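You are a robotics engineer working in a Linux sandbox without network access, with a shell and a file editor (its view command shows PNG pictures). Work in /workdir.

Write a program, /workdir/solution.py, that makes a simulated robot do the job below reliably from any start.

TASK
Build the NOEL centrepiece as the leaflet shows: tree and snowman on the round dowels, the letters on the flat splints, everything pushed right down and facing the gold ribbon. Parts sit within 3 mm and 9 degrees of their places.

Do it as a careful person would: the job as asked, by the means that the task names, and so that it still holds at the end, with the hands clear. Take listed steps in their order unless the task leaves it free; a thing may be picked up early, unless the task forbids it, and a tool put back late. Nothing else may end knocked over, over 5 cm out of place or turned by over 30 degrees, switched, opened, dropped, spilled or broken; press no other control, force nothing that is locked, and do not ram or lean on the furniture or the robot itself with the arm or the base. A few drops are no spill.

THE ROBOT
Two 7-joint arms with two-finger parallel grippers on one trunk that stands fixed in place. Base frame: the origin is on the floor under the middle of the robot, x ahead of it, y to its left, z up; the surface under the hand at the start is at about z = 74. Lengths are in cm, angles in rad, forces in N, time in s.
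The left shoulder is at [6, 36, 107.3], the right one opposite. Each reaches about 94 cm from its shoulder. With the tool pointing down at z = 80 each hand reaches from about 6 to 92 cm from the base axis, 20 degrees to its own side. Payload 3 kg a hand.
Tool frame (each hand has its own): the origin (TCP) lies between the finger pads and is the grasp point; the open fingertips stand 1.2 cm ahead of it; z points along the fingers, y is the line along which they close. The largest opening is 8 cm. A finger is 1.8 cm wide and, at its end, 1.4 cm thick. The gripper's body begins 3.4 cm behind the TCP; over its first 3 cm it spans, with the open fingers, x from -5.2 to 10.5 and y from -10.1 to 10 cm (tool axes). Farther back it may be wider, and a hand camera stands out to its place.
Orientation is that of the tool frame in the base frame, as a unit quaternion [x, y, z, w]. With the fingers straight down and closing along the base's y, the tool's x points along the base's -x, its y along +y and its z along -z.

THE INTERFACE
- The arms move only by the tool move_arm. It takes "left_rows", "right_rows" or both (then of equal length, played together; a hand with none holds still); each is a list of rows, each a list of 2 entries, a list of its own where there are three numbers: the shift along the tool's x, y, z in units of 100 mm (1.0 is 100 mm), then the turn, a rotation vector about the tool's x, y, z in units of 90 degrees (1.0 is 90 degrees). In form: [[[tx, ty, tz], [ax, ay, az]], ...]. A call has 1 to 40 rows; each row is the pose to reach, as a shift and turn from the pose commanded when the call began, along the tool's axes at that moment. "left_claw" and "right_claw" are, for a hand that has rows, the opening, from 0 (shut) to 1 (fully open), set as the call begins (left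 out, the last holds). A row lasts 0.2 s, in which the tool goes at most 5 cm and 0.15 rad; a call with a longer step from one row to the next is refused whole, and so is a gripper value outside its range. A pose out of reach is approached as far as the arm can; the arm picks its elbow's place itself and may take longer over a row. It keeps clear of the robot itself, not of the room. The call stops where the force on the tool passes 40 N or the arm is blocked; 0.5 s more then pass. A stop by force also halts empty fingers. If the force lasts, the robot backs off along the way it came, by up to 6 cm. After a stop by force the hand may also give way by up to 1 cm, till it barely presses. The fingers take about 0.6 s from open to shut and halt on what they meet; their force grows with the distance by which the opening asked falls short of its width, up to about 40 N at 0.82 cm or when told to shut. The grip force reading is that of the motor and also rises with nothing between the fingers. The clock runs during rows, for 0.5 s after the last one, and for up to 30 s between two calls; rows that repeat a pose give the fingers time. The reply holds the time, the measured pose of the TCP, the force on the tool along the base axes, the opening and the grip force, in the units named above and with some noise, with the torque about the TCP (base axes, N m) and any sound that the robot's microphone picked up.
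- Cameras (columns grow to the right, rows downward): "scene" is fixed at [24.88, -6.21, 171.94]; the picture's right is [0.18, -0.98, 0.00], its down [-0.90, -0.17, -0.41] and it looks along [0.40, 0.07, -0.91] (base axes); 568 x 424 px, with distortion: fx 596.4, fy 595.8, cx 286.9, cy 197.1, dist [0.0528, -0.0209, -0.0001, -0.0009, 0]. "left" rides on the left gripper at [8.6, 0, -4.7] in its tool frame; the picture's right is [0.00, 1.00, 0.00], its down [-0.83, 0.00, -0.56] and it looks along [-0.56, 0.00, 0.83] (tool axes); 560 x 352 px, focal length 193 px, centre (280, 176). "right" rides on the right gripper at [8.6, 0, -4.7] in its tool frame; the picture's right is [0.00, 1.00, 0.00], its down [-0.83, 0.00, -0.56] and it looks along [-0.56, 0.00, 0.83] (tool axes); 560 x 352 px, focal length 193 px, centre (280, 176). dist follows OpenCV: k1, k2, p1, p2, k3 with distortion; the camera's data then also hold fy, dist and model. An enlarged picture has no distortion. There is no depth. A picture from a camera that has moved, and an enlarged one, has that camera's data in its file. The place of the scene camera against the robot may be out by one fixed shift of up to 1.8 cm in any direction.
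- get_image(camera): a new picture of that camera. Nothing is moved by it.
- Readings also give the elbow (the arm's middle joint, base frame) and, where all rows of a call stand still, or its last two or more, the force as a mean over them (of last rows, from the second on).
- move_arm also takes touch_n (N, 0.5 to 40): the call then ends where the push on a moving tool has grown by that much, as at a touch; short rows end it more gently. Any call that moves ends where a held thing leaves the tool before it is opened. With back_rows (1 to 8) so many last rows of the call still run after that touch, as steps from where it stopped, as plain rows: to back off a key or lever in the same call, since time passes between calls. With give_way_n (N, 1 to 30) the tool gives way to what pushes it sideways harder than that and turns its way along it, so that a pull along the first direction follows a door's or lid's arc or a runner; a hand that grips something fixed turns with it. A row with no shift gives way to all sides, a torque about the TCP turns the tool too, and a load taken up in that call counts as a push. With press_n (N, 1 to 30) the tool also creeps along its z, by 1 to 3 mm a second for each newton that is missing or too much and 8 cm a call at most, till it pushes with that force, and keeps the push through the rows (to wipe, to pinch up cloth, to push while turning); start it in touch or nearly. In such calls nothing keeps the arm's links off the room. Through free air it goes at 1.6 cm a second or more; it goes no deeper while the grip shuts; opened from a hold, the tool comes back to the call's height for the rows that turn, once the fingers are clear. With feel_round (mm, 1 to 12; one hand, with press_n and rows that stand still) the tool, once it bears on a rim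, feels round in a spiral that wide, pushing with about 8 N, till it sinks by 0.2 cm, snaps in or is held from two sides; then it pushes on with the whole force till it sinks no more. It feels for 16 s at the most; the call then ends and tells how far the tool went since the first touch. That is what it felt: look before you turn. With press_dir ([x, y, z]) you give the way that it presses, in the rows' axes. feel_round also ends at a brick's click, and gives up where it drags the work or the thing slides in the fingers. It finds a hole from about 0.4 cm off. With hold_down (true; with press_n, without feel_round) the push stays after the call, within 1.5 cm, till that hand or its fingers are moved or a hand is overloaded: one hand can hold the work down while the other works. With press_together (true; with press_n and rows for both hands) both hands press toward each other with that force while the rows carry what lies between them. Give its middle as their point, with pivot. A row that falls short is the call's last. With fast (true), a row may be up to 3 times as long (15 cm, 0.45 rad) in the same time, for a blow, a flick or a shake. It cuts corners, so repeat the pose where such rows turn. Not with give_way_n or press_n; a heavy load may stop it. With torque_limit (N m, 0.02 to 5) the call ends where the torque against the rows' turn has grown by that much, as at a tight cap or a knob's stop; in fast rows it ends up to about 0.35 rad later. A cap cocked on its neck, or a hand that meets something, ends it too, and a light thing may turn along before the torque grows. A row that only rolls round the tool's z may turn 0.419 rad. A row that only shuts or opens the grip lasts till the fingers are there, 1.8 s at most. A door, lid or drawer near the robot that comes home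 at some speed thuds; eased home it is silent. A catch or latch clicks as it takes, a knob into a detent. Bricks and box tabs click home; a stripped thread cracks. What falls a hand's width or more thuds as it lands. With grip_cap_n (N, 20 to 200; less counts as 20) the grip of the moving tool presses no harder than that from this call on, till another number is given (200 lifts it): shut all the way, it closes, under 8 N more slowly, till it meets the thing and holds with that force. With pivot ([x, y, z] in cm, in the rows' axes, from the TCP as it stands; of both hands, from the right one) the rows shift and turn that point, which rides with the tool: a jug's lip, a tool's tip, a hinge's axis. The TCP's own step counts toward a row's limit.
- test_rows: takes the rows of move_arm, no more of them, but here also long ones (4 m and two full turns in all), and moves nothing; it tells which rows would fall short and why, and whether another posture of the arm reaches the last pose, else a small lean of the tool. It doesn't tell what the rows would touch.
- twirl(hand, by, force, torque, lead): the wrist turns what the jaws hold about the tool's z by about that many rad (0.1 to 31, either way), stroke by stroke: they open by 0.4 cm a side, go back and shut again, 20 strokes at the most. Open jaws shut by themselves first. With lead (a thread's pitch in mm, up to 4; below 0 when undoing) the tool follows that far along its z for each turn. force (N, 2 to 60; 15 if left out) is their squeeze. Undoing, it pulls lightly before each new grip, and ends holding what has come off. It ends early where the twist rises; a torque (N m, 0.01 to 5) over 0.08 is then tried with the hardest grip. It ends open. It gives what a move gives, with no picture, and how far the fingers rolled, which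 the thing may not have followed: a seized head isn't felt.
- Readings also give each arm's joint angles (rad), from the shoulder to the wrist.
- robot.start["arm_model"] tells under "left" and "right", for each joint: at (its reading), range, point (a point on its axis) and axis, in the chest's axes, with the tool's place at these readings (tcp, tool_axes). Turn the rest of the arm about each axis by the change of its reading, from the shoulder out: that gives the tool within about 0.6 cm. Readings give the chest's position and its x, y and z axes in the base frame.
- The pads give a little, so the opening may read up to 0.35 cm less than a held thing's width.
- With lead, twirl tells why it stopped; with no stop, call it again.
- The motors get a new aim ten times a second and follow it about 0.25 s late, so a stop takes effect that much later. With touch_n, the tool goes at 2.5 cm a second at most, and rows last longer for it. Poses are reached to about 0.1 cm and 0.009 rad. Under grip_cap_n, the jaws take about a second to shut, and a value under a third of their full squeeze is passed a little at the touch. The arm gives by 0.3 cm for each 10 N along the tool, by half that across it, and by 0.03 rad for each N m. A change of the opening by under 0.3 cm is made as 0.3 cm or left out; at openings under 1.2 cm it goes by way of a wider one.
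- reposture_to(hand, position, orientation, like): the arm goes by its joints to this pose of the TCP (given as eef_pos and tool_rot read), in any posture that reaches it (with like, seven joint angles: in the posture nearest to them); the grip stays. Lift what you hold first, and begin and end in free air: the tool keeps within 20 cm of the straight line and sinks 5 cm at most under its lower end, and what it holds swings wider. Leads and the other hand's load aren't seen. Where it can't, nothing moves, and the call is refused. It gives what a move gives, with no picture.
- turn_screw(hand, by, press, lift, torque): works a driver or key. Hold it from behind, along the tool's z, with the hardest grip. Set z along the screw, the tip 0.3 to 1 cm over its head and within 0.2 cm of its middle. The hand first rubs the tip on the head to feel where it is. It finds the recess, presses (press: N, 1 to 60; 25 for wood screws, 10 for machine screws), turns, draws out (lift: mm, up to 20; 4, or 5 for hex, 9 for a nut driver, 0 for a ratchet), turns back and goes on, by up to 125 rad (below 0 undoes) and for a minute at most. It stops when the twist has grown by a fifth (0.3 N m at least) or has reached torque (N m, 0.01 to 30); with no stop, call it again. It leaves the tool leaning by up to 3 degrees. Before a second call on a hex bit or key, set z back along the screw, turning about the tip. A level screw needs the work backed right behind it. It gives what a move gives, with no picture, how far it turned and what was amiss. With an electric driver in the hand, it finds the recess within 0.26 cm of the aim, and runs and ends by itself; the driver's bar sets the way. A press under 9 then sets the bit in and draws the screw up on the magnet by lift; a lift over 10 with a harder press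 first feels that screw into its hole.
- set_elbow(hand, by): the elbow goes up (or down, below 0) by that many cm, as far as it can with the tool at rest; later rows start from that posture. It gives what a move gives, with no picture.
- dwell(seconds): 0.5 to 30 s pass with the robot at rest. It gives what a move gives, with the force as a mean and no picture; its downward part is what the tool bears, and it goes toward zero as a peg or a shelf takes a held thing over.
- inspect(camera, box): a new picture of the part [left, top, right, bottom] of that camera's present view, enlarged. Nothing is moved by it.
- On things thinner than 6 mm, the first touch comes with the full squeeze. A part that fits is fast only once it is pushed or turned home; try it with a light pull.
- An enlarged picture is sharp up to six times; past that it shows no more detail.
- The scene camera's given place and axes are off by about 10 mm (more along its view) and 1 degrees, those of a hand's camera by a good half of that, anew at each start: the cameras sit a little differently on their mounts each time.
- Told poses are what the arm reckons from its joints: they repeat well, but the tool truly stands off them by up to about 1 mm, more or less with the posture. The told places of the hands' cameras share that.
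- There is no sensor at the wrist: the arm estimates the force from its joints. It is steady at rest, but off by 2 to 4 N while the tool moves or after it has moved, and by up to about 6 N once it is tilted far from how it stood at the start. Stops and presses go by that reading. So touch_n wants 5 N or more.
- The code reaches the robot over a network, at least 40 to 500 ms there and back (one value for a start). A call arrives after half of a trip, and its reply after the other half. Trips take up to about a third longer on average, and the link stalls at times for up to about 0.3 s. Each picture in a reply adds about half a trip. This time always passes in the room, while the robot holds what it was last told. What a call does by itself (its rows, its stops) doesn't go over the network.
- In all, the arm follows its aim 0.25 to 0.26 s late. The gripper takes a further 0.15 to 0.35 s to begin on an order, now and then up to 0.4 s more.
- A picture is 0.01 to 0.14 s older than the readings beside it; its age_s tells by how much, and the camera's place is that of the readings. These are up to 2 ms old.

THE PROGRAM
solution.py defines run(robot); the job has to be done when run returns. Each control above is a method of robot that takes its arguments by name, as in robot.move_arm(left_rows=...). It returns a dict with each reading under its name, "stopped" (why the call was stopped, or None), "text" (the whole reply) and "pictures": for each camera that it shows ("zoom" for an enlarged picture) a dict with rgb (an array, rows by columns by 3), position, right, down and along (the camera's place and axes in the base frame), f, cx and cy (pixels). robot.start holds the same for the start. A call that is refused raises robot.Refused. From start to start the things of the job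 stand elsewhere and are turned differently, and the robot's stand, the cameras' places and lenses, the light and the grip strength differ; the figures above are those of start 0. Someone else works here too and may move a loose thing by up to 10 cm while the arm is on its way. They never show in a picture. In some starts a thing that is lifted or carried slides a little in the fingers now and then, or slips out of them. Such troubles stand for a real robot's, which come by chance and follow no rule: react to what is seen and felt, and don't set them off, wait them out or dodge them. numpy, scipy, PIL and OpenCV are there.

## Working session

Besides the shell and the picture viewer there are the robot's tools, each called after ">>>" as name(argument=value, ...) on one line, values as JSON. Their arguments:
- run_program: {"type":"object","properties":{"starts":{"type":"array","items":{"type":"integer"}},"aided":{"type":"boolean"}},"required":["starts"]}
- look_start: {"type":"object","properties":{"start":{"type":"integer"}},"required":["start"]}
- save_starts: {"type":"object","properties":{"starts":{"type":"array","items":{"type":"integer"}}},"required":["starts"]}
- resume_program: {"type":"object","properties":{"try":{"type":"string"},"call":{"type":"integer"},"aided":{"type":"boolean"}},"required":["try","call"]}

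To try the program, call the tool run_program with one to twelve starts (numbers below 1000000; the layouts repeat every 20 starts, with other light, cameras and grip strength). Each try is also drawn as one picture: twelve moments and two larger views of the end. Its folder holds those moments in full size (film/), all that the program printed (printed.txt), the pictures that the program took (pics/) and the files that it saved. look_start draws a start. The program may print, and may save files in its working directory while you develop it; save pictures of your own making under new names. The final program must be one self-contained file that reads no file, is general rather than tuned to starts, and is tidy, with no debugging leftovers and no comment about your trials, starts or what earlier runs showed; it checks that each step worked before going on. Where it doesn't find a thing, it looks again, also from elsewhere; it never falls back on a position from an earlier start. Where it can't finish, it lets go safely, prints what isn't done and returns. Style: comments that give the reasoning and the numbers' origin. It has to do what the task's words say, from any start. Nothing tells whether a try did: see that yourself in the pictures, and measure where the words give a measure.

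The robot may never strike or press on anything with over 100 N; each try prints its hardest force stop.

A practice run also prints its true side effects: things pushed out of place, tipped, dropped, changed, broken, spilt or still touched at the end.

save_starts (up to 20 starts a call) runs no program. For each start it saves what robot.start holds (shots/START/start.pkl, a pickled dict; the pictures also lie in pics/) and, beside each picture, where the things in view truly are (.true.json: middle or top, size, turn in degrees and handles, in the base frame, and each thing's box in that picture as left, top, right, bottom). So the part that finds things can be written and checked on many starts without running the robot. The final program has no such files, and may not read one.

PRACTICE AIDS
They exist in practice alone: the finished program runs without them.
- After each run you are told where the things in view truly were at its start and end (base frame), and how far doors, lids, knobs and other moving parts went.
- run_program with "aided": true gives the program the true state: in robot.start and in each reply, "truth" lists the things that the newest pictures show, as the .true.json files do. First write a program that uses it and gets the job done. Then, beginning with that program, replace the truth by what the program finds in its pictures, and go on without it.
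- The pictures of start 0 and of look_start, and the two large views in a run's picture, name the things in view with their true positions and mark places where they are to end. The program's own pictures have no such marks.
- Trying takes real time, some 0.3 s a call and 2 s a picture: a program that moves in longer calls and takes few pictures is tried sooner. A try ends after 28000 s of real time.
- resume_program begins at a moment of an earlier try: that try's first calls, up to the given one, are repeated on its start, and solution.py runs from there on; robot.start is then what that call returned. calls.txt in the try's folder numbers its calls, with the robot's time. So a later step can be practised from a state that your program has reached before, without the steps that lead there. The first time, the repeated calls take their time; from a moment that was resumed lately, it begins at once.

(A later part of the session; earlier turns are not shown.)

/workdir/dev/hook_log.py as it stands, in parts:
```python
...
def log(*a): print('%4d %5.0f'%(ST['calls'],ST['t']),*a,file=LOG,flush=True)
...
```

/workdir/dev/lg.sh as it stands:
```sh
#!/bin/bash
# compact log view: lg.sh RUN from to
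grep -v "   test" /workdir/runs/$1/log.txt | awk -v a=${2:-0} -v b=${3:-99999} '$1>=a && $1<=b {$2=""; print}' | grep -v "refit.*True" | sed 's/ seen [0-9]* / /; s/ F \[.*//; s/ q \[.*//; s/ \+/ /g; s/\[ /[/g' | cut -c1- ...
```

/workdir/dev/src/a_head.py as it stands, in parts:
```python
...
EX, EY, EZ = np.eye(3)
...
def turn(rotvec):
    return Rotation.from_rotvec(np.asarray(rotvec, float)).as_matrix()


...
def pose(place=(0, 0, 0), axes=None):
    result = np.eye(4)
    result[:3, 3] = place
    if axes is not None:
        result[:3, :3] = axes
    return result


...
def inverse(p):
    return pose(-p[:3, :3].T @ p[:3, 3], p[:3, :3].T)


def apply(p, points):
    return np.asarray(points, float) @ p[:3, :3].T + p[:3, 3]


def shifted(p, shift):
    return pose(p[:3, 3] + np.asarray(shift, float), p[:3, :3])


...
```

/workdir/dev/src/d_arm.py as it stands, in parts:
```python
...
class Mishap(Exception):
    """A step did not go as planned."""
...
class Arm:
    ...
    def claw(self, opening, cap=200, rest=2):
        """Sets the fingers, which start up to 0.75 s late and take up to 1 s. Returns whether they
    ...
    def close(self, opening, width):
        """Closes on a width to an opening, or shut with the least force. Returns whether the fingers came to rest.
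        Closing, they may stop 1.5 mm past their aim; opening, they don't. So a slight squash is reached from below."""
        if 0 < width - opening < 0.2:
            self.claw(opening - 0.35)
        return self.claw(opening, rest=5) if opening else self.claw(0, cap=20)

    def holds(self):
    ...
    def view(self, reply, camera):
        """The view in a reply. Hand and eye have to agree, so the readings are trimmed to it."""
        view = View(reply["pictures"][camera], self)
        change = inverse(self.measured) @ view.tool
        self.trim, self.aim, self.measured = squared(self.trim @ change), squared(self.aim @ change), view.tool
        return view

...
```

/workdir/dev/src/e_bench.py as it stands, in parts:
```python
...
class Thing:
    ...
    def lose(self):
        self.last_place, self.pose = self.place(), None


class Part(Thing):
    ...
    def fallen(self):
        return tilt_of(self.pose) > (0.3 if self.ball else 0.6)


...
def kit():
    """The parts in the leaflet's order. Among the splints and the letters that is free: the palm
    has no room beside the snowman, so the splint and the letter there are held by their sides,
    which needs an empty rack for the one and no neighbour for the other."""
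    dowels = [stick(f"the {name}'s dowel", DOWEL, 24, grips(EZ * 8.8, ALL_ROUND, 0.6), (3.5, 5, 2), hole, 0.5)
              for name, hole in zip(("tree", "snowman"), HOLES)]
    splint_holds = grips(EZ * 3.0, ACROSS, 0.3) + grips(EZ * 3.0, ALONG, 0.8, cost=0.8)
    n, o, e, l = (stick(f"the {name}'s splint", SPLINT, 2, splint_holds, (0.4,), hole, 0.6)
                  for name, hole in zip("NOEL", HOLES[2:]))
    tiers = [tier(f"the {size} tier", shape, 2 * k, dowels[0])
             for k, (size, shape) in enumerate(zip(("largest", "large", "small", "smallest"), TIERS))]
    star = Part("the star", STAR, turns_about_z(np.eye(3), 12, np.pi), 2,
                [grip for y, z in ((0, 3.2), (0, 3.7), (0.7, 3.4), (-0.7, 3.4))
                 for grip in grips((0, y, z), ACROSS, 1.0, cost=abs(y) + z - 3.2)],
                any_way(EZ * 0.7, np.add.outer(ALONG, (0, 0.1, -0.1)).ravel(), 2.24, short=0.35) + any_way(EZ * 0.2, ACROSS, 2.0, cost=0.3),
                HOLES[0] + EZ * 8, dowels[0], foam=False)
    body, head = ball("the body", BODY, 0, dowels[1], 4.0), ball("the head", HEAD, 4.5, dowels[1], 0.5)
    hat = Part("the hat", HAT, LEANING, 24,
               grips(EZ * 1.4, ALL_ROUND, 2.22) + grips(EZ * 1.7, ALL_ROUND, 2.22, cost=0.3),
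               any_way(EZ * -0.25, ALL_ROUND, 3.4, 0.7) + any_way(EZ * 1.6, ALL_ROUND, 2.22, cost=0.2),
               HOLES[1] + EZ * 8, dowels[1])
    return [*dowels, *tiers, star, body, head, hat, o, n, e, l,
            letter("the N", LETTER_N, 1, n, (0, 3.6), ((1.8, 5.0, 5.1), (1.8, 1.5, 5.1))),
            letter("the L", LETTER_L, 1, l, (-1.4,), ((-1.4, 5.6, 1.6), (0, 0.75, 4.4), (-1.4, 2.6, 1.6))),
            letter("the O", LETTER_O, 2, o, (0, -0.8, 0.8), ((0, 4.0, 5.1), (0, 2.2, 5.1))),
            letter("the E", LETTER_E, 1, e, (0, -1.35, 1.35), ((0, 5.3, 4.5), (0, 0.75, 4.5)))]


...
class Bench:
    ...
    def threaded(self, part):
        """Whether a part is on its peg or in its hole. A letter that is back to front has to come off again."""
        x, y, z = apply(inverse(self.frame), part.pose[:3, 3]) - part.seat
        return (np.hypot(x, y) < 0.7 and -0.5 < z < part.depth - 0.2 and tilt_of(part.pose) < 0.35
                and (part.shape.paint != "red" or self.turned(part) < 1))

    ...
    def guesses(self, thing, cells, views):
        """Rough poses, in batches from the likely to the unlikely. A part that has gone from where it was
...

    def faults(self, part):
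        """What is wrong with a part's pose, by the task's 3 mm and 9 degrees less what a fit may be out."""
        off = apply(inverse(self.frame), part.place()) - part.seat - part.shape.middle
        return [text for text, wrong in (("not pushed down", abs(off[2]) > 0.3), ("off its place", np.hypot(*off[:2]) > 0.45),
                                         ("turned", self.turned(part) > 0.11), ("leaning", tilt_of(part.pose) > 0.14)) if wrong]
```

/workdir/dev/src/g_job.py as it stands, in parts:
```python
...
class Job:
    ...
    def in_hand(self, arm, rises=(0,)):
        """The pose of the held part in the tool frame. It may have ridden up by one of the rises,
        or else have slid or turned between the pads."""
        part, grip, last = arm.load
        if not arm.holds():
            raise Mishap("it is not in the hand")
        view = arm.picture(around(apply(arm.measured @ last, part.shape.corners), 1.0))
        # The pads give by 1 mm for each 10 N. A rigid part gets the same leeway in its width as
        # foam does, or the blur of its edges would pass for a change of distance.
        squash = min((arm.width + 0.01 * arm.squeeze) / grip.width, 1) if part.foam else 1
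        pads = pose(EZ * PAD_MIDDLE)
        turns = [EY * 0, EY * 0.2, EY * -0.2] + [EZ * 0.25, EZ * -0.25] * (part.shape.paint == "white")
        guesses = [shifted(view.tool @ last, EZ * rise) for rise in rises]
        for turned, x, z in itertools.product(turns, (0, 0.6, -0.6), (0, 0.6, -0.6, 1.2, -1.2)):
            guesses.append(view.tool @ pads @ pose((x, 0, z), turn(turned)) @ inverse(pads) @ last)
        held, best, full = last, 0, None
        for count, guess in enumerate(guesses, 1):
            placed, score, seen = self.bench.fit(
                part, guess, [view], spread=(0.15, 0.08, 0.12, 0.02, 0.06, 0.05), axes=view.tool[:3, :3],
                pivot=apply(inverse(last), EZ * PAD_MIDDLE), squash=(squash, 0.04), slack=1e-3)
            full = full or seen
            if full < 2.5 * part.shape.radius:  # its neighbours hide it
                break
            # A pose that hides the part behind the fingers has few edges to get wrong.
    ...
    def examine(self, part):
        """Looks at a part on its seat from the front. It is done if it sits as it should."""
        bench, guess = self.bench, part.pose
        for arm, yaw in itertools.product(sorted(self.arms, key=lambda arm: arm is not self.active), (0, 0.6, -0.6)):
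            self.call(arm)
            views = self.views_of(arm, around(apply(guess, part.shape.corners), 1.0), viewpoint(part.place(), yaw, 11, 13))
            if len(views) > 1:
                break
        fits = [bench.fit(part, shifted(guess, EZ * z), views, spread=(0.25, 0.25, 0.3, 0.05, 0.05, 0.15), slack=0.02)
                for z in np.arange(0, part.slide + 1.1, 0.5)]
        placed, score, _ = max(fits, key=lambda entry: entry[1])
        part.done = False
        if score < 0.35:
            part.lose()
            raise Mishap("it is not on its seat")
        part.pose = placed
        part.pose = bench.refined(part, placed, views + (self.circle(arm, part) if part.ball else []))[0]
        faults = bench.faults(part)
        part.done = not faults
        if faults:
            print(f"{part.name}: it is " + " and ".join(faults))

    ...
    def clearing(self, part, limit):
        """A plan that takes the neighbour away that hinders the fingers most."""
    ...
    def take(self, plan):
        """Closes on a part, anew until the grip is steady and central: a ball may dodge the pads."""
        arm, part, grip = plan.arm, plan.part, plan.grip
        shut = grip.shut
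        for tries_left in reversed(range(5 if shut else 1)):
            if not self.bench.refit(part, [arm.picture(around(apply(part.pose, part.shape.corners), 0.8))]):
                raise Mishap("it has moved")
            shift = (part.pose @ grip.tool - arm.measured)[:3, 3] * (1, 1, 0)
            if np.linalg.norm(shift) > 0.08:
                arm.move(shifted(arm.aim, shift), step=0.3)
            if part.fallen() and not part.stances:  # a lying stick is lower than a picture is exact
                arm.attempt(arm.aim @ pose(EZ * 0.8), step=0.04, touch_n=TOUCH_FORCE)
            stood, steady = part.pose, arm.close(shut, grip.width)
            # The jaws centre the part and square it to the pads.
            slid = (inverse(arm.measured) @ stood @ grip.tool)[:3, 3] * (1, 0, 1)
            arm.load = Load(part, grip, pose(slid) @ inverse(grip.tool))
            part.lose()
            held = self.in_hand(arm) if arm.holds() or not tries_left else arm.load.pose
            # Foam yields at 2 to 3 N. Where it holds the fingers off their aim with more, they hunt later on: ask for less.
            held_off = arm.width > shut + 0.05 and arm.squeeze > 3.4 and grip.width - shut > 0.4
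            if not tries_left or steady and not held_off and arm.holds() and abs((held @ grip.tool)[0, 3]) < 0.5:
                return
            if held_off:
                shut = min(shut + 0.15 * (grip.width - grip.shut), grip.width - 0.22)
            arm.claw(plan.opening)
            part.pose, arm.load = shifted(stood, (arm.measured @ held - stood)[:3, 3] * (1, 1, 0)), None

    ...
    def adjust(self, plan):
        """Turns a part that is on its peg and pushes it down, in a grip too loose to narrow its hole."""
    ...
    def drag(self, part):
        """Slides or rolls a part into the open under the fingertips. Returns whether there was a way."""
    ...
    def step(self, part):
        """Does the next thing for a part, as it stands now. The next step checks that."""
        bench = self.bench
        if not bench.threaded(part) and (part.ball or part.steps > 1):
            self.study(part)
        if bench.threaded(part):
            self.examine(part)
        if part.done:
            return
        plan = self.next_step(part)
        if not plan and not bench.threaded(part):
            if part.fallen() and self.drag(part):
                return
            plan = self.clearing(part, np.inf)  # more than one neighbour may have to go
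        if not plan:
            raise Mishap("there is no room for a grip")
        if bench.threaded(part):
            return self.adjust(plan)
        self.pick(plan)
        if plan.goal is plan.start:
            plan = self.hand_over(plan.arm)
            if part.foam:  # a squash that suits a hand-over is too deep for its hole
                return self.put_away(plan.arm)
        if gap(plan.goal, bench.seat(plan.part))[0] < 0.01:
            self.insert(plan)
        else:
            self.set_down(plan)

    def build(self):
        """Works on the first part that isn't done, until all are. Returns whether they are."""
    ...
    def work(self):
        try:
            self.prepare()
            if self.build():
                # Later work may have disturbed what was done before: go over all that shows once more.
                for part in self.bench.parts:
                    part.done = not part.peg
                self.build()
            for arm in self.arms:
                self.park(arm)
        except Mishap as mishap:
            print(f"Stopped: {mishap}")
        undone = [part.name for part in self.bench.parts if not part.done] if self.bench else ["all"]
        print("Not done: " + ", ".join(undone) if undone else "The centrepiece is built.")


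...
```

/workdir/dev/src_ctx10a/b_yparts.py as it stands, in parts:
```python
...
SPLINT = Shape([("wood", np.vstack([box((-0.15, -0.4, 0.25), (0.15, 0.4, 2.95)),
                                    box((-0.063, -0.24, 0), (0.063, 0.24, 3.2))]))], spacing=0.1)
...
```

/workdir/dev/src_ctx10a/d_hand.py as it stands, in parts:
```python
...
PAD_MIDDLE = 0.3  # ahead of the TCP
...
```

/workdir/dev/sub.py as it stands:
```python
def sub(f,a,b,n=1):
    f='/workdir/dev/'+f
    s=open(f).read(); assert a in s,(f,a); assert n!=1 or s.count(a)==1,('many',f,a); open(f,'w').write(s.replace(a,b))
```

```bash
cd /workdir/dev; cat > stat_exam.py <<'E'
import sys,re,glob,numpy as np,collections
S=collections.defaultdict(list)
for run in sys.argv[1:]:
  for d in sorted(glob.glob('/workdir/runs/%s_*'%run)):
    try: L=[l for l in open(d+'/log.txt') if '   test' not in l]
    except: continue
    out=''
    for l in L:
        t=l[11:].strip()
        m=re.match(r"examine the (.*?) \(array\(\[(.*?)\]\), 'yaw (\S+) tilt (\S+)'\) \[\d+\] sc (\S+) seen (\d+)",t)
        if m:
            S[m[1]].append((float(m[5]),*np.array(m[2].replace(',',' ').split(),float),float(m[4])))
            if m[1] in('body','head','star'): out+=' %s%s'%(m[1][0],m[3])
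        elif t.startswith('ADJUST'): out+=' ADJ'+t[11]
        elif t.startswith('DRAG'): out+=' DRAG'
    print(d[-11:],out[:200])
np.set_printoptions(precision=2,suppress=True,linewidth=200)
for k,v in S.items():
    v=np.array(v); print('%-16s'%k,len(v),'sc',np.percentile(v[:,0],[0,10,25,50]),'z',np.percentile(v[:,3],[0,10,50,90,100]),'xy',np.percentile(np.hypot(v[:,1],v[:,2]),[50,90,100]))
E
python3 stat_exam.py 046 048
```

```text
046_start41  s-179.4 b2.3 h0.3 s-179.2 b0.2 h0.0
046_start42  s-179.8 b-91.5 ADJb b15.0 ADJb b1.8 h-0.4 s178.1 b0.0 h-0.1
046_start43  s-179.5 b1.3 h15.2 ADJh h0.1 s-179.0 b-0.3 h-0.0
046_start44  s179.9 b0.7 h-0.5 DRAG
046_start45  s-179.5 b-2.0 h0.2 s-178.3 b0.2 h4.8
046_start46  s179.8 b-1.1 h0.4 DRAG DRAG DRAG DRAG DRAG DRAG DRAG DRAG DRAG DRAG DRAG DRAG
046_start47  s0.0 b0.1 h-13.5 ADJh h0.6 s-0.6 b-0.0 h0.1
046_start48  s-0.2 b-38.2 ADJb b14.3 ADJb b-0.2 h-12.3 ADJh h0.3 s0.0 b0.0 h0.1
048_start49  s0.6 b0.7 h-1.0 DRAG s-0.9 b-0.1 h0.2
048_start50  s0.2 b10.4 ADJb b0.1 h-13.0 ADJh h0.2 s0.6 b0.2 h-0.0
048_start51  s-179.6 b-0.5 h0.1
048_start52  s179.8 b4.9 h-1.0 s-179.7 b4.6 h-1.0
048_start53  s-179.6 b16.0 ADJb b0.1 h-12.4 ADJh h0.1 s177.9 b0.1 h0.1
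048_start54  s-0.2 b-1.1 h0.1 s-1.6 b-0.1 h0.0
048_start55  s180.0 b-1.0 h0.4 s-178.1 b0.0 h3.4
048_start56  s-179.8 b3.6 h13.8 ADJh h-0.2 DRAG DRAG DRAG DRAG s-174.0 b7.3 b7.2 b7.1 b7.2 b7.1 b7.1 b7.2 b7.1 b7.3 b7.1 b7.3 b7.1
tree's dowel     16 sc [0.92 0.93 0.94 0.96] z [-0.1  -0.08 -0.04  0.01  0.02] xy [0.11 0.18 0.21]
snowman's dowel  16 sc [0.92 0.93 0.94 0.95] z [-0.12 -0.1  -0.04 -0.01  0.03] xy [0.11 0.19 0.23]
largest tier     29 sc [0.84 0.88 0.91 0.94] z [-0.08 -0.03  0.04  0.09  0.13] xy [0.09 0.14 0.23]
large tier       29 sc [0.73 0.77 0.8  0.83] z [-0.07 -0.01  0.05  0.11  0.14] xy [0.08 0.12 0.23]
small tier       29 sc [0.73 0.78 0.79 0.84] z [-0.06  0.01  0.06  0.12  0.16] xy [0.09 0.13 0.23]
smallest tier    29 sc [0.66 0.75 0.77 0.8 ] z [-0.07  0.01  0.07  0.13  0.15] xy [0.1  0.16 0.19]
star             29 sc [0.66 0.7  0.77 0.79] z [-0.11 -0.05  0.01  0.08  0.13] xy [0.06 0.16 0.17]
body             46 sc [0.77 0.79 0.8  0.81] z [-0.07  0.03  0.05  0.1   0.16] xy [0.1  0.15 0.17]
head             34 sc [0.84 0.85 0.86 0.87] z [-0.08  0.03  0.07  0.11  0.17] xy [0.07 0.11 0.16]
hat              28 sc [0.9  0.9  0.91 0.91] z [-0.13 -0.04  0.01  0.06  0.07] xy [0.07 0.13 0.15]
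O's splint       16 sc [0.86 0.87 0.88 0.91] z [-0.07 -0.05  0.03  0.08  0.19] xy [0.1  0.18 0.19]
N's splint       16 sc [0.86 0.88 0.88 0.9 ] z [-0.06 -0.04  0.02  0.08  0.19] xy [0.12 0.15 0.17]
E's splint       28 sc [0.47 0.48 0.49 0.87] z [-0.34 -0.32 -0.07  0.04  0.2 ] xy [0.11 0.19 0.2 ]
L's splint       15 sc [0.88 0.88 0.9  0.91] z [-0.11 -0.04  0.    0.05  0.09] xy [0.12 0.17 0.2 ]
N                26 sc [0.95 0.95 0.96 0.97] z [-0.14 -0.06 -0.01  0.04  0.06] xy [0.08 0.22 0.23]
L                26 sc [0.92 0.93 0.94 0.96] z [-0.15 -0.05 -0.01  0.04  0.09] xy [0.08 0.12 0.18]
O                26 sc [0.93 0.94 0.96 0.97] z [-0.14 -0.04  0.    0.05  0.1 ] xy [0.06 0.12 0.15]
E                25 sc [0.94 0.96 0.97 0.98] z [-0.15 -0.04  0.    0.05  0.08] xy [0.09 0.17 0.21]
```

```bash
cd /workdir/dev; grep -n "the L\"" -A1 src_ctx10a/e_bench.py; grep -n "holds +=\|holds = \[grip for u" src_ctx10a/e_bench.py; cat stat_creep.py | head -40; WN=1 python3 stat_creep.py '^L$' 044 045 046 048 | cut -c1-230
```

```text
142:            letter("the L", LETTER_L, 1, l, (-1.4,), ((-1.4, 5.2, 1.6), (0, 0.75, 4.4), (-1.4, 2.6, 1.6))),
143-            letter("the O", LETTER_O, 2, o, (0, -0.8, 0.8), ((0, 4.0, 5.1), (0, 2.2, 5.1))),
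102:    holds = [grip for u in tops for z in (5.3, 5.8) for grip in grips((0, -u, z), ACROSS, 2.0, 0.25, 0.2 * abs(u) + z - 5.3)]
106:        holds += grips((0, -u, z), ALONG, width, 0.15, 0.6) if width < 3 else []
import sys,re,glob
import os; WN=os.environ.get("WN")
pat=sys.argv[1]
for run in sys.argv[2:]:
  for f in sorted(glob.glob(f'/workdir/runs/{run}*/log.txt')):
    cur=None
    for l in open(f):
        if ' PICK ' in l or 'BUILD' in l or 'ADJUST' in l:
            if cur: print(cur)
            cur=None
            m=re.search(r'PICK (.*?) (left|right) cost \S+ w (\S+) .* at (\[.*?\]) .*lean (\[.*?\])',l)
            if m and re.search(pat,m[1]): cur=f"{f.split('/')[-2][:3]}_{f.split('/')[-2][9:]} {m[1][4:]} w{m[3]} {re.sub(' +',' ',m[4])}"
        elif cur:
            t=int(l.split()[1])
            m=re.search(r'close (\S+)',l)
            if m: cur+=f' C{m[1]}'; t0=t
            m=re.search(r'hand w (\S+) N (\S+) rel \[(.*?)\]',l)
            if m: cur+=f" {t-t0}s:{float(m[3].split()[2]):.2f}"+(f"({m[1]},{m[2]})" if WN else "")
            if 'sink' in l: cur+=' '+l.split()[4]; print(cur); cur=None
            elif 'not in the hand' in l or 'MISHAP' in l: cur+=f' {t-t0}s LOST'; print(cur); cur=None
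```

```bash
cd /workdir/dev; WN=1 python3 stat_creep.py 'the L$' 044 045 046 048 | cut -c1-230; WN=1 python3 stat_creep.py 'the [NOE]$' 048 | cut -c1-200
```

```text
044_31 L w2.0 [0. 1.4 5.3] C1.75 0s:0.03(1.64,2.0) 3s:0.07(1.64,1.8) 10s LOST
044_31 L w2.0 [0. 1.4 5.3] C1.75 0s:0.01(1.78,2.0) 4s:0.05(1.76,1.5) 12s:0.19(1.82,1.5) 14s:0.26(1.76,1.2) 20s:0.16(1.78,2.4) True
044_33 L w2.0 [0. 1.4 5.3] C1.75 0s:0.02(1.78,1.4) 3s:0.12(1.78,1.5) 11s LOST
044_33 L w4.4 [-0.3 0. 0.8] C3.55 0s:0.02(3.44,2.1) 3s:0.03(3.44,1.7) 3s:0.03(3.44,1.7) 13s:0.03(3.44,2.1) C1.10 12s:-0.05(1.15,3.3) 17s:-0.03(1.15,3.3)
044_33 L w1.6 [0. 1.4 5.2] C1.45 0s:0.02(1.48,2.1) 4s:0.04(1.44,2.1) 14s:0.11(1.44,1.2) 16s:0.12(1.44,1.3) 21s:0.11(1.48,2.3) True
044_34 L w2.0 [0. 1.4 5.3] C1.75 0s:0.01(1.7,1.9) 4s:0.09(1.74,2.6) 8s:0.21(1.74,2.1) 32s LOST
044_35 L w2.0 [0. 1.4 5.8] 908s LOST
044_35 L w2.0 [0. 1.4 5.8] 996s LOST
044_35 L w2.0 [0. 1.4 5.8] 1076s LOST
044_35 L w2.0 [0. 1.4 5.8] 1157s LOST
044_35 L w2.0 [0. 1.4 5.8] 1235s LOST
044_35 L w2.0 [0. 1.4 5.8] 1316s LOST
044_35 L w2.0 [0. 1.4 5.8] 1395s LOST
044_35 L w2.0 [0. 1.4 5.8] 1484s LOST
044_35 L w2.0 [0. 1.4 5.8] 1564s LOST
044_35 L w2.0 [0. 1.4 5.8] 1646s LOST
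046_41 L w1.6 [0. 1.4 5.2] C1.45 0s:-0.18(1.47,0.7) C1.45 0s:-0.00(1.45,0.7) 4s:0.01(1.5,1.6) 13s:0.07(1.5,1.2) 15s:0.07(1.5,2.1) 20s:0.07(1.52,1.6) True
046_42 L w1.6 [0. 1.4 5.2] C1.45 0s:-0.06(1.5,1.7) 4s:-0.05(1.5,2.3) 13s:0.08(1.47,1.1) 15s:0.09(1.5,1.7) 20s:0.07(1.5,1.6) True
046_43 L w1.6 [0. 1.4 5.2] C1.45 0s:0.01(1.48,1.6) 4s:0.01(1.48,2.1) 18s:0.07(1.48,1.3) 21s:0.07(1.48,1.9) 26s:0.09(1.48,1.8) True
046_45 L w1.6 [0. 1.4 5.2] C1.45 0s:0.02(1.47,1.8) 4s:0.03(1.47,1.3) 15s:0.10(1.46,1.2) 17s:0.10(1.48,2.2) 23s:0.00(1.48,2.0) True
046_46 L w1.6 [0. 1.4 5.2] C1.45 0s:-0.06(1.55,1.0) 4s:-0.06(1.53,1.5) 14s:-0.01(1.53,1.5) 16s:-0.01(1.53,1.2) 21s:-0.01(1.55,1.6) True
046_47 L w1.6 [0. 1.4 5.2] C1.45 0s:0.06(1.51,1.8) 4s:0.07(1.51,1.9) 15s:0.16(1.51,1.3) 17s:0.14(1.51,1.3) 22s:0.12(1.51,1.6) True
046_48 L w1.6 [0. 1.4 5.2] C1.45 0s:0.02(1.48,1.9) 3s:0.01(1.48,2.0) 14s:0.10(1.48,1.6) 16s:0.10(1.48,1.7) 20s:0.08(1.52,1.9) True
048_49 L w2.0 [0. 1.4 5.6] C1.85 0s:0.00(1.9,1.9) 4s:0.07(1.88,1.7) 9s:0.18(1.88,1.9)
048_49 L w1.6 [0. 1.4 5.6] C1.45 0s:0.04(1.46,1.8) 4s:0.07(1.46,1.5) 15s:0.22(1.5,3.4) 18s:0.30(1.5,3.6) 25s:0.29(1.49,2.3) True
048_50 L w2.0 [0. 1.4 5.6] C1.85 0s:0.07(1.92,2.7) 3s:0.09(1.92,1.8) 7s:0.23(1.86,1.5)
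048_50 L w1.6 [0. 1.4 5.6] C1.45 0s:0.00(1.51,1.7) 3s:0.25(1.51,1.3) 13s:0.23(1.51,1.6) 15s:0.24(1.51,1.3) 20s:0.26(1.51,1.8) True
048_52 L w1.6 [0. 1.4 5.6] C1.45 0s:0.07(1.48,2.2) 4s:0.12(1.51,2.9) 12s:0.27(1.51,2.4) 14s:0.30(1.51,3.4) 19s:0.30(1.51,3.0) True
048_53 L w1.6 [0. 1.4 5.6] C1.45 0s:0.07(1.57,3.6) 4s:0.07(1.57,3.7) 18s:0.15(1.57,2.5) 21s:0.17(1.57,3.6) 26s:0.05(1.5,1.7) True
048_54 L w1.6 [0. 1.4 5.6] C1.45 0s:0.05(1.51,1.7) 4s:0.11(1.51,1.1) 16s:0.18(1.51,1.6) 18s:0.21(1.48,1.9) 24s:0.28(1.51,2.3) True
048_55 L w2.0 [0. 1.4 5.6] C1.85 0s:0.05(1.94,3.1) 4s:0.14(1.91,2.2) 9s:0.29(1.88,2.5)
048_55 L w1.6 [0. 1.4 5.6] C1.45 0s:0.03(1.51,2.2) 4s:0.03(1.51,1.8) 14s:0.69(1.48,1.2) 16s:0.75(1.51,2.4) 21s:0.67(1.48,1.4) True
048_56 L w2.0 [0. 1.4 5.6] C1.85 0s:0.03(1.9,3.3) 4s:0.16(1.9,2.3) 8s:0.25(1.88,2.0)
048_56 L w1.6 [0. 1.4 5.6] C1.45 0s:0.08(1.48,1.6) 4s:0.08(1.48,1.6) 15s:0.57(1.48,2.4) 17s:0.61(1.48,1.8) 22s:0.59(1.48,1.6) True
048_49 N w2.0 [0. 0. 5.6] C1.85 0s:0.02(1.86,2.2) 5s:0.12(1.86,2.1) 18s:0.31(1.99,8.0) 24s:0.33(1.99,8.5) 29s:0.33(1.99,8.6) True
048_49 O w2.0 [ 0. -0.8 5.6] C1.85 0s:-0.05(1.99,7.0) 4s:0.02(1.99,7.5) 15s:0.02(1.91,3.7) 21s:0.04(1.9,3.5) 26s:0.02(1.9,2.8) False
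048_49 E w2.0 [0. 1.4 5.6] C1.85 0s:-0.09(1.9,1.4) 4s:-0.07(1.91,2.6) 15s:0.03(1.98,5.9) 19s:0.02(1.98,6.1) 25s:0.02(1.98,5.6) True
048_50 N w2.0 [0. 0. 5.6] C1.85 0s:0.04(1.89,2.0) 3s:0.10(1.92,2.6) 16s:0.13(2.0,6.0) 21s:0.13(2.0,6.1) 26s:0.13(2.0,5.4) True
048_50 O w2.0 [ 0. -0.8 5.6] C1.85 0s:-0.03(2.0,5.9) 3s:-0.07(2.0,5.3) 11s:-0.05(2.0,5.6) 16s:-0.04(2.0,5.8) 20s:-0.26(2.0,5.6) True
048_50 E w2.0 [0. 0. 5.6] C1.85 0s:0.06(1.89,2.5) 3s:0.14(1.89,2.5) 13s:0.47(1.92,3.2) 18s:0.48(1.92,2.9) 23s:0.48(1.92,3.0) True
048_52 N w2.0 [0. 0. 5.6] C1.85 0s:0.08(1.98,6.1) 3s:0.08(1.98,6.3) 8s:0.09(1.98,6.0)
048_52 N w2.0 [0. 0. 5.6] C1.85 0s:0.01(1.94,2.5) 7s LOST
048_52 N w2.0 [0. 0. 5.6] C1.85 0s:-0.03(1.91,2.2) 4s:0.06(1.91,1.8) 14s:0.15(1.98,4.2) 16s:0.15(2.02,4.6) 21s:0.15(2.02,3.9) True
048_52 O w2.0 [0. 0.8 5.6] C1.85 0s:0.04(2.02,3.8) 3s:0.05(2.02,4.3) 14s:0.06(2.02,4.1) 19s:0.06(2.02,4.1) 23s:0.04(2.02,4.4) True
048_52 E w2.0 [0. 0. 5.6] C1.85 0s:-0.04(1.94,2.7) 4s:-0.03(1.94,3.3) 9s LOST
048_52 E w2.0 [0. 0. 5.6] C1.85 0s:0.11(1.94,3.4) 3s:0.11(1.94,3.2) 13s:0.43(1.87,1.5) 18s:0.50(1.87,1.6) 22s:0.48(1.87,1.2) True
048_53 N w2.0 [ 0. -3.6 5.6] C1.85 0s:-0.00(1.9,2.2) 4s:0.06(1.94,3.0) 7s:0.08(1.95,3.4)
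048_53 N w2.0 [0. 0. 5.6] C1.85 0s:-0.04(1.94,2.3) 4s:0.04(1.9,2.1) 15s:0.16(2.0,3.9) 21s:0.16(2.0,4.3) 27s:0.16(2.0,3.9) True
048_53 O w2.0 [0. 0. 5.6] C1.85 0s:0.04(2.0,4.8) 4s:0.04(2.0,4.7) 15s:0.04(2.0,5.3) 21s:0.04(2.0,4.9) 27s:0.07(2.0,4.6) True
048_53 E w2.0 [0. 0. 5.6] C1.85 0s:0.03(1.94,4.6) 4s:0.08(1.89,2.8) 11s:0.30(1.94,3.6)
048_53 E w2.0 [0. 0. 5.6] C1.85 0s:0.03(1.9,2.0) 4s:0.07(1.95,3.2) 14s:0.14(1.97,4.3) 20s:0.14(1.97,4.3) 25s:0.13(1.98,4.1) True
048_54 N w2.0 [0. 0. 5.6] C1.85 0s:0.03(1.91,2.4) 4s:0.07(1.91,2.8) 19s:0.27(2.0,5.5) 25s:0.27(2.0,5.4) 31s:0.27(2.0,5.1) True
048_54 O w2.0 [0. 0. 5.6] C1.85 0s:-0.06(1.88,1.8) 4s:-0.04(1.91,2.5) 18s:-0.01(2.0,5.1) 24s:-0.01(2.0,5.5) 30s:-0.10(2.0,5.3) True
048_54 E w2.0 [0. 0. 5.6] C1.85 0s:0.07(1.97,4.3) 4s:0.08(1.97,4.3) 12s:0.19(1.91,2.6)
048_54 E w2.0 [0. 0. 5.6] C1.85 0s:0.01(1.91,3.2) 5s:0.05(1.94,4.7) 16s:0.17(1.91,3.6) 21s:0.27(1.88,2.9) 27s:0.34(1.88,2.5) True
048_55 N w2.0 [0. 0. 5.6] C1.85 0s:0.05(1.86,1.9) 3s:0.10(1.97,7.3) 14s:0.14(2.0,8.2) 20s:0.14(2.0,8.2) 25s:0.14(2.0,7.5) True
048_55 O w2.0 [ 0. -0.8 5.6] C1.85 0s:-0.01(2.0,5.8) 4s:-0.00(2.0,6.0) 13s:0.01(2.0,6.4) 19s:0.32(2.0,5.9) 24s:0.04(2.0,5.5) True
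048_55 E w2.0 [0. 1.4 5.6] C1.85 0s:0.09(1.97,6.3) 4s:0.17(1.97,5.9) 16s:0.44(1.91,3.8) 21s:0.58(1.91,3.9) 26s:0.76(1.91,4.1) True
048_56 N w2.0 [0. 0. 5.6] C1.85 0s:0.01(1.88,2.5) 4s:0.11(1.88,2.3) 20s:0.20(2.0,8.2) 26s:0.20(2.0,8.2) 31s:0.20(2.0,8.4) True
048_56 O w2.0 [0. 0.8 5.6] C1.85 0s:0.02(2.0,7.2) 4s:0.03(2.0,7.0) 14s:0.05(2.0,7.3) 19s:-0.03(2.0,6.9) 24s:0.03(2.0,7.1) True
048_56 E w2.0 [ 0. -1.4 5.9] C1.85 0s:-0.00(1.93,3.3) 3s:0.03(1.9,1.8) 16s:0.41(1.9,2.0) 21s:0.41(1.9,2.2) 26s:0.43(1.9,2.4) True
```

```bash
cd /workdir/dev; cp -r src src_ctx11a; cat > e.py <<'E'
from sub import sub
sub('src/e_bench.py','((-1.4, 5.6, 1.6), (0, 0.75, 4.4)','((-1.4, 5.2, 1.6), (0, 0.75, 4.4)')
sub('src/d_arm.py','''        """Closes on a width to an opening, or shut with the least force. Returns whether the fingers came to rest.
        Closing, they may stop 1.5 mm past their aim; opening, they don't. So a slight squash is reached from below."""
        if 0 < width - opening < 0.2:
            self.claw(opening - 0.35)
        return self.claw(opening, rest=5) if opening else self.claw(0, cap=20)
''','''        """Closes on a width to an opening, or shut. Returns whether the fingers came to rest."""
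        # Closing, they may stop 1.5 mm past their aim; opening, they don't. So a slight squash is reached from below.
        if 0 < width - opening < 0.2:
            self.claw(opening - 0.35)
        # Only the wooden sticks are under 1 cm. With the full squeeze, a jam is felt before they slip.
        return self.claw(opening, rest=5) if opening else self.claw(0, cap=200 if width < 1 else 20)
''')
sub('src/g_job.py','''        """The pose of the held part in the tool frame. It may have ridden up by one of the rises,
        or else have slid or turned between the pads."""''','''        """The pose of the held part in the tool frame. It may have ridden up by one of the rises,
        or else have sunk by its weight, or have slid or turned between the pads."""''')
sub('src/g_job.py','''        guesses = [shifted(view.tool @ last, EZ * rise) for rise in rises]
        for turned, x, z in itertools.product(turns, (0, 0.6, -0.6), (0, 0.6, -0.6, 1.2, -1.2)):
            guesses.append(view.tool @ pads @ pose((x, 0, z), turn(turned)) @ inverse(pads) @ last)
''','''        guesses = [shifted(view.tool @ last, EZ * rise) for rise in (*rises, -0.5, -1)]
        if part.shape is not SPLINT:  # that is so thin that it looks the same anywhere along the line of sight
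            guesses += [view.tool @ pads @ pose((x, 0, z), turn(turned)) @ inverse(pads) @ last
                        for turned, x, z in itertools.product(turns, (0, 0.6, -0.6), (0, 0.6, -0.6, 1.2, -1.2))]
''')
sub('src/g_job.py','''        if score < 0.35:
            part.lose()
            raise Mishap("it is not on its seat")''','''        if score < 1.2 * bench.SURE:
            part.lose()
            raise Mishap("it is not on its seat")''')
sub('src/g_job.py','''            if part.fallen() and not part.stances:  # a lying stick is lower than a picture is exact
''','''            # A lying stick is lower than a picture is exact: its grips stop short of it.
            if not part.stances and np.linalg.norm(apply(grip.tool, EZ * PAD_MIDDLE)[:2]) > 0.5:
''')
sub('src/g_job.py','''        if not plan and not bench.threaded(part):
            if part.fallen() and self.drag(part):
                return
            plan = self.clearing(part, np.inf)  # more than one neighbour may have to go
        if not plan:
            raise Mishap("there is no room for a grip")
        if bench.threaded(part):
            return self.adjust(plan)
''','''        if bench.threaded(part):
            if plan:
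                return self.adjust(plan)
            # What sits on it bars the way. It may stay if it meets the task's 9 degrees; else it may have been misjudged.
            part.done = not bench.faults(part, 0.15)
            return part.done or part.lose()
        if not plan and part.fallen() and self.drag(part):
            return
        plan = plan or self.clearing(part, np.inf)  # more than one neighbour may have to go
        if not plan:
            raise Mishap("there is no room for a grip")
''')
sub('src/g_job.py','''        faults = bench.faults(part)
''','''        faults = bench.faults(part, 0.07 if part.ball else 0.11)  # a ball is hard to get at later
''')
sub('src/e_bench.py','''    def faults(self, part):
        """What is wrong with a part's pose, by the task's 3 mm and 9 degrees less what a fit may be out."""''','''    def faults(self, part, most_turn):
        """What is wrong with a part's pose, by the task's 3 mm and 9 degrees, allowing for what a fit may be out."""''')
sub('src/e_bench.py','self.turned(part) > 0.11)','self.turned(part) > most_turn)')
sub('src/g_job.py','''            if self.build():
                # Later work may have disturbed what was done before: go over all that shows once more.
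                for part in self.bench.parts:
                    part.done = not part.peg
                self.build()
''','''            built = self.build()
            # Later work may have disturbed what was done before: go over all that shows once more.
            for part in self.bench.parts:
                if built and part.peg:
                    part.done = False
                    built = self.build()
''')
E
python3 e.py; grep -n "def step" -A36 src/g_job.py; cat build.sh; cat hook_drop.py
```

```text
580:    def step(self, part):
581-        """Does the next thing for a part, as it stands now. The next step checks that."""
582-        bench = self.bench
583-        if not bench.threaded(part) and (part.ball or part.steps > 1):
584-            self.study(part)
585-        if bench.threaded(part):
586-            self.examine(part)
587-        if part.done:
588-            return
589-        plan = self.next_step(part)
590-        if bench.threaded(part):
591-            if plan:
592-                return self.adjust(plan)
593-            # What sits on it bars the way. It may stay if it meets the task's 9 degrees; else it may have been misjudged.
594-            part.done = not bench.faults(part, 0.15)
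595-            return part.done or part.lose()
596-        if not plan and part.fallen() and self.drag(part):
597-            return
598-        plan = plan or self.clearing(part, np.inf)  # more than one neighbour may have to go
599-        if not plan:
600-            raise Mishap("there is no room for a grip")
601-        self.pick(plan)
602-        if plan.goal is plan.start:
603-            plan = self.hand_over(plan.arm)
604-            if part.foam:  # a squash that suits a hand-over is too deep for its hole
605-                return self.put_away(plan.arm)
606-        if gap(plan.goal, bench.seat(plan.part))[0] < 0.01:
607-            self.insert(plan)
608-        else:
609-            self.set_down(plan)
610-
611-    def build(self):
612-        """Works on the first part that isn't done, until all are. Returns whether they are."""
613-        while part := next((part for part in self.bench.parts if not part.done), None):
614-            part.steps += 1
615-            try:
616-                if part.steps > MOST_STEPS or not self.find_missing():
#!/bin/bash
# build.sh [hook.py ...]: concatenates the sources (and dev hooks) into solution.py
cd /workdir/dev
python3 - "$@" <<'PY'
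import sys,glob
parts=[open(f).read().strip('\n') for f in sorted(glob.glob('src/*.py'))+sys.argv[1:]]
open('/workdir/solution.py','w').write('\n\n\n'.join(parts)+'\n')
PY
python3 -m py_compile /workdir/solution.py
# ---- dev hook: lets go of parts on their way, once each, to practise the recovery
DROPPED=set(); START=int(os.getcwd().split('start')[-1]); RNG=np.random.default_rng(START)
LINES={int(l.split(':')[0]):l.split(':')[1] for l in open('/workdir/dev/drop.txt') if ':' in l}
DROP=[int(k) for k in LINES[START].split() if k[0]!='+']; ALSO=[int(k) for k in LINES[START].split() if k[0]=='+']
_insert=Job.insert
def insert(self,plan):
    k=self.bench.parts.index(plan.part); arm=plan.arm
    if k in DROP and k not in DROPPED:
        DROPPED.add(k)
        way=self.over(arm,shifted(plan.goal@inverse(arm.load.pose),EZ*(plan.part.depth+4)))
        path=arm.between(arm.aim,way,2.0); n=max(int(len(path)*RNG.uniform(.2,.8)),1)
        arm.move(*path[:n])
        arm.play(path[n:n+3] or path[-1:],**{arm.name+'_claw':1.0}); arm.wait(); arm.wait()
        log('DROPPED at',arm.measured[:3,3])
        raise Mishap('test drop')
    return _insert(self,plan)
Job.insert=insert
def build(self):
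    b=self.bench; failed=[]
    for k,part in enumerate(b.parts):
        if k not in DROP+ALSO or part.peg and any(f is part.peg or f.peg is part.peg for f in failed): continue
        t0=ST['t']
        while not part.done:
            part.steps+=1
            try:
                if part.steps>10 or not self.find_missing():
                    failed.append(part); print('GAVE UP',part.name); log('GAVE UP',part.name)
                    b.things=[t for t in b.things if t.pose is not None]
                    break
                self.step(part)
            except Mishap as e: print(part.name,e); self.recover()
        if k in DROP: print('>>',part.name,part.done,'steps',part.steps,'time %.0f'%(ST['t']-t0))
    return False
Job.build=build
```

```bash
cd /workdir/dev; cat evaldrag.py; cat lib.py | head -60; ls ../runs/046_start46/ov | grep find | tail -5; ./lg.sh 046_start46 | grep -n "DRAG\|find:" | head -6
```

```text
from evalrelay import *
for f in sys.argv[1:]:
    d=ov(f); b=d['bench']; part=d['T'][d['missing'][0]]
    t0=time.process_time(); P=Planner(b,arms,part)
    print(part.name,part.place(),'direct',len(P.to_seat(part.pose)),'relay',next(P.relays(),None) is not None,'%.0fs'%(time.process_time()-t0))
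    t0=time.process_time()
    for arm,tool,shift in itertools.islice(P.drags(),0,20,5): print('  ',arm.name,tool[:3,3],np.degrees(yaw_and_lean(tool)[0]).round(),yaw_and_lean(tool)[1],shift)
    print('%.0fs'%(time.process_time()-t0))
import sys,glob,pickle
G={}
for f in sorted(glob.glob('/workdir/dev/src/*.py')): exec(compile(open(f).read(),f,'exec'),globals())
np.set_printoptions(precision=3,suppress=True,linewidth=200)
class FakeArm:
    def __init__(s,mount,width=8,gains=None): s.mount=mount; s.width=width; s.load=None; s.gains=np.ones(3) if gains is None else gains
def mkview(d,mount,gains=None):
    cam=d['tool']@MOUNT
    return View(dict(position=cam[:3,3],right=cam[:3,0],down=cam[:3,1],along=cam[:3,2],f=d['f'],cx=d['middle'][0],cy=d['middle'][1],rgb=d['rgb']),FakeArm(mount,d['opening'],gains))
STARTS=(0,2,4,7,10,11,15,19)
def load(s,r='012'): return pickle.load(open(f'/workdir/runs/{r}_start{s}/survey.pkl','rb'))
KIT={p.name:p for p in kit()}
def view_of(d):
    rgb=cv2.imdecode(d['jpg'],1)
    v=View.__new__(View); v.tool,v.camera,v.f,v.middle,v.rgb,v.opening,v.gains=d['tool'],d['camera'],d['f'],d['middle'],rgb,d['opening'],d['gains']
    v.height,v.width=rgb.shape[:2]; v.maps={}
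    v.load=d['load'] and Load(KIT[d['load'][0]],None,d['load'][1])
    return v
def ov(f):
    d=pickle.load(open(f,'rb')); b=Bench(d['frame']); T={t.name:t for t in b.things}
    if 'others' in d:
        for n,p in d['others']: T[n].pose=p
        d['part']=T[d['thing']]
    else:
        for t,p in zip(b.things,d['poses']): t.pose=p
        for t,p in zip(b.parts,d['done']): t.done=p
    d['views']=[view_of(v) for v in d['views']]; d['bench']=b; d['T']=T
    return d
def draw(shape,placed,view,others=(),warp=np.eye(4),img=None):
    if img is None: img=np.ascontiguousarray(np.uint8(np.clip(view.rgb,0,255)))
    index,crease,points,pixels,normals=outline(shape,warp@placed,view,[*others,*in_the_way(view,shape)])
    if len(index)<2: return img
    off,sure=find_edges(view,pixels,normals,shape.paints[index],crease,0.08*np.median(view.scale(points)))
    for p,s in zip(pixels,sure):
        cv2.circle(img,tuple(int(round(x)) for x in p*16),24,(0,255,255) if s>0.5 else (255,0,255),-1,cv2.LINE_AA,4)
    return img
def sheet(ims,cols,out='/tmp/m.png',scale=1):
    H=max(i.shape[0] for i in ims); W=max(i.shape[1] for i in ims)
    ims=[np.pad(i,((0,H-i.shape[0]),(0,W-i.shape[1]),(0,0))) for i in ims]
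    ims+=[ims[0]*0]*(-len(ims)%cols)
    m=np.vstack([np.hstack(ims[k:k+cols]) for k in range(0,len(ims),cols)])
    cv2.imwrite(out,cv2.resize(m,None,fx=scale,fy=scale,interpolation=cv2.INTER_AREA)[...,::-1])
228_find.pkl
230_find.pkl
233_find.pkl
234_find.pkl
236_find.pkl
3:100 find: missing [] found cpu 47
289:1329 find: missing [] found [('the E', [48.1, -9.0, 78.6], 90)] cpu 14
291:1343 DRAG the E [48.08 -9.01 78.61]
294:1379 find: missing [] found [('the E', [48.2, -9.2, 78.6], 90)] cpu 14
296:1391 DRAG the E [48.17 -9.2 78.61]
299:1427 find: missing [] found [('the E', [48.0, -9.5, 78.6], 90)] cpu 14
```

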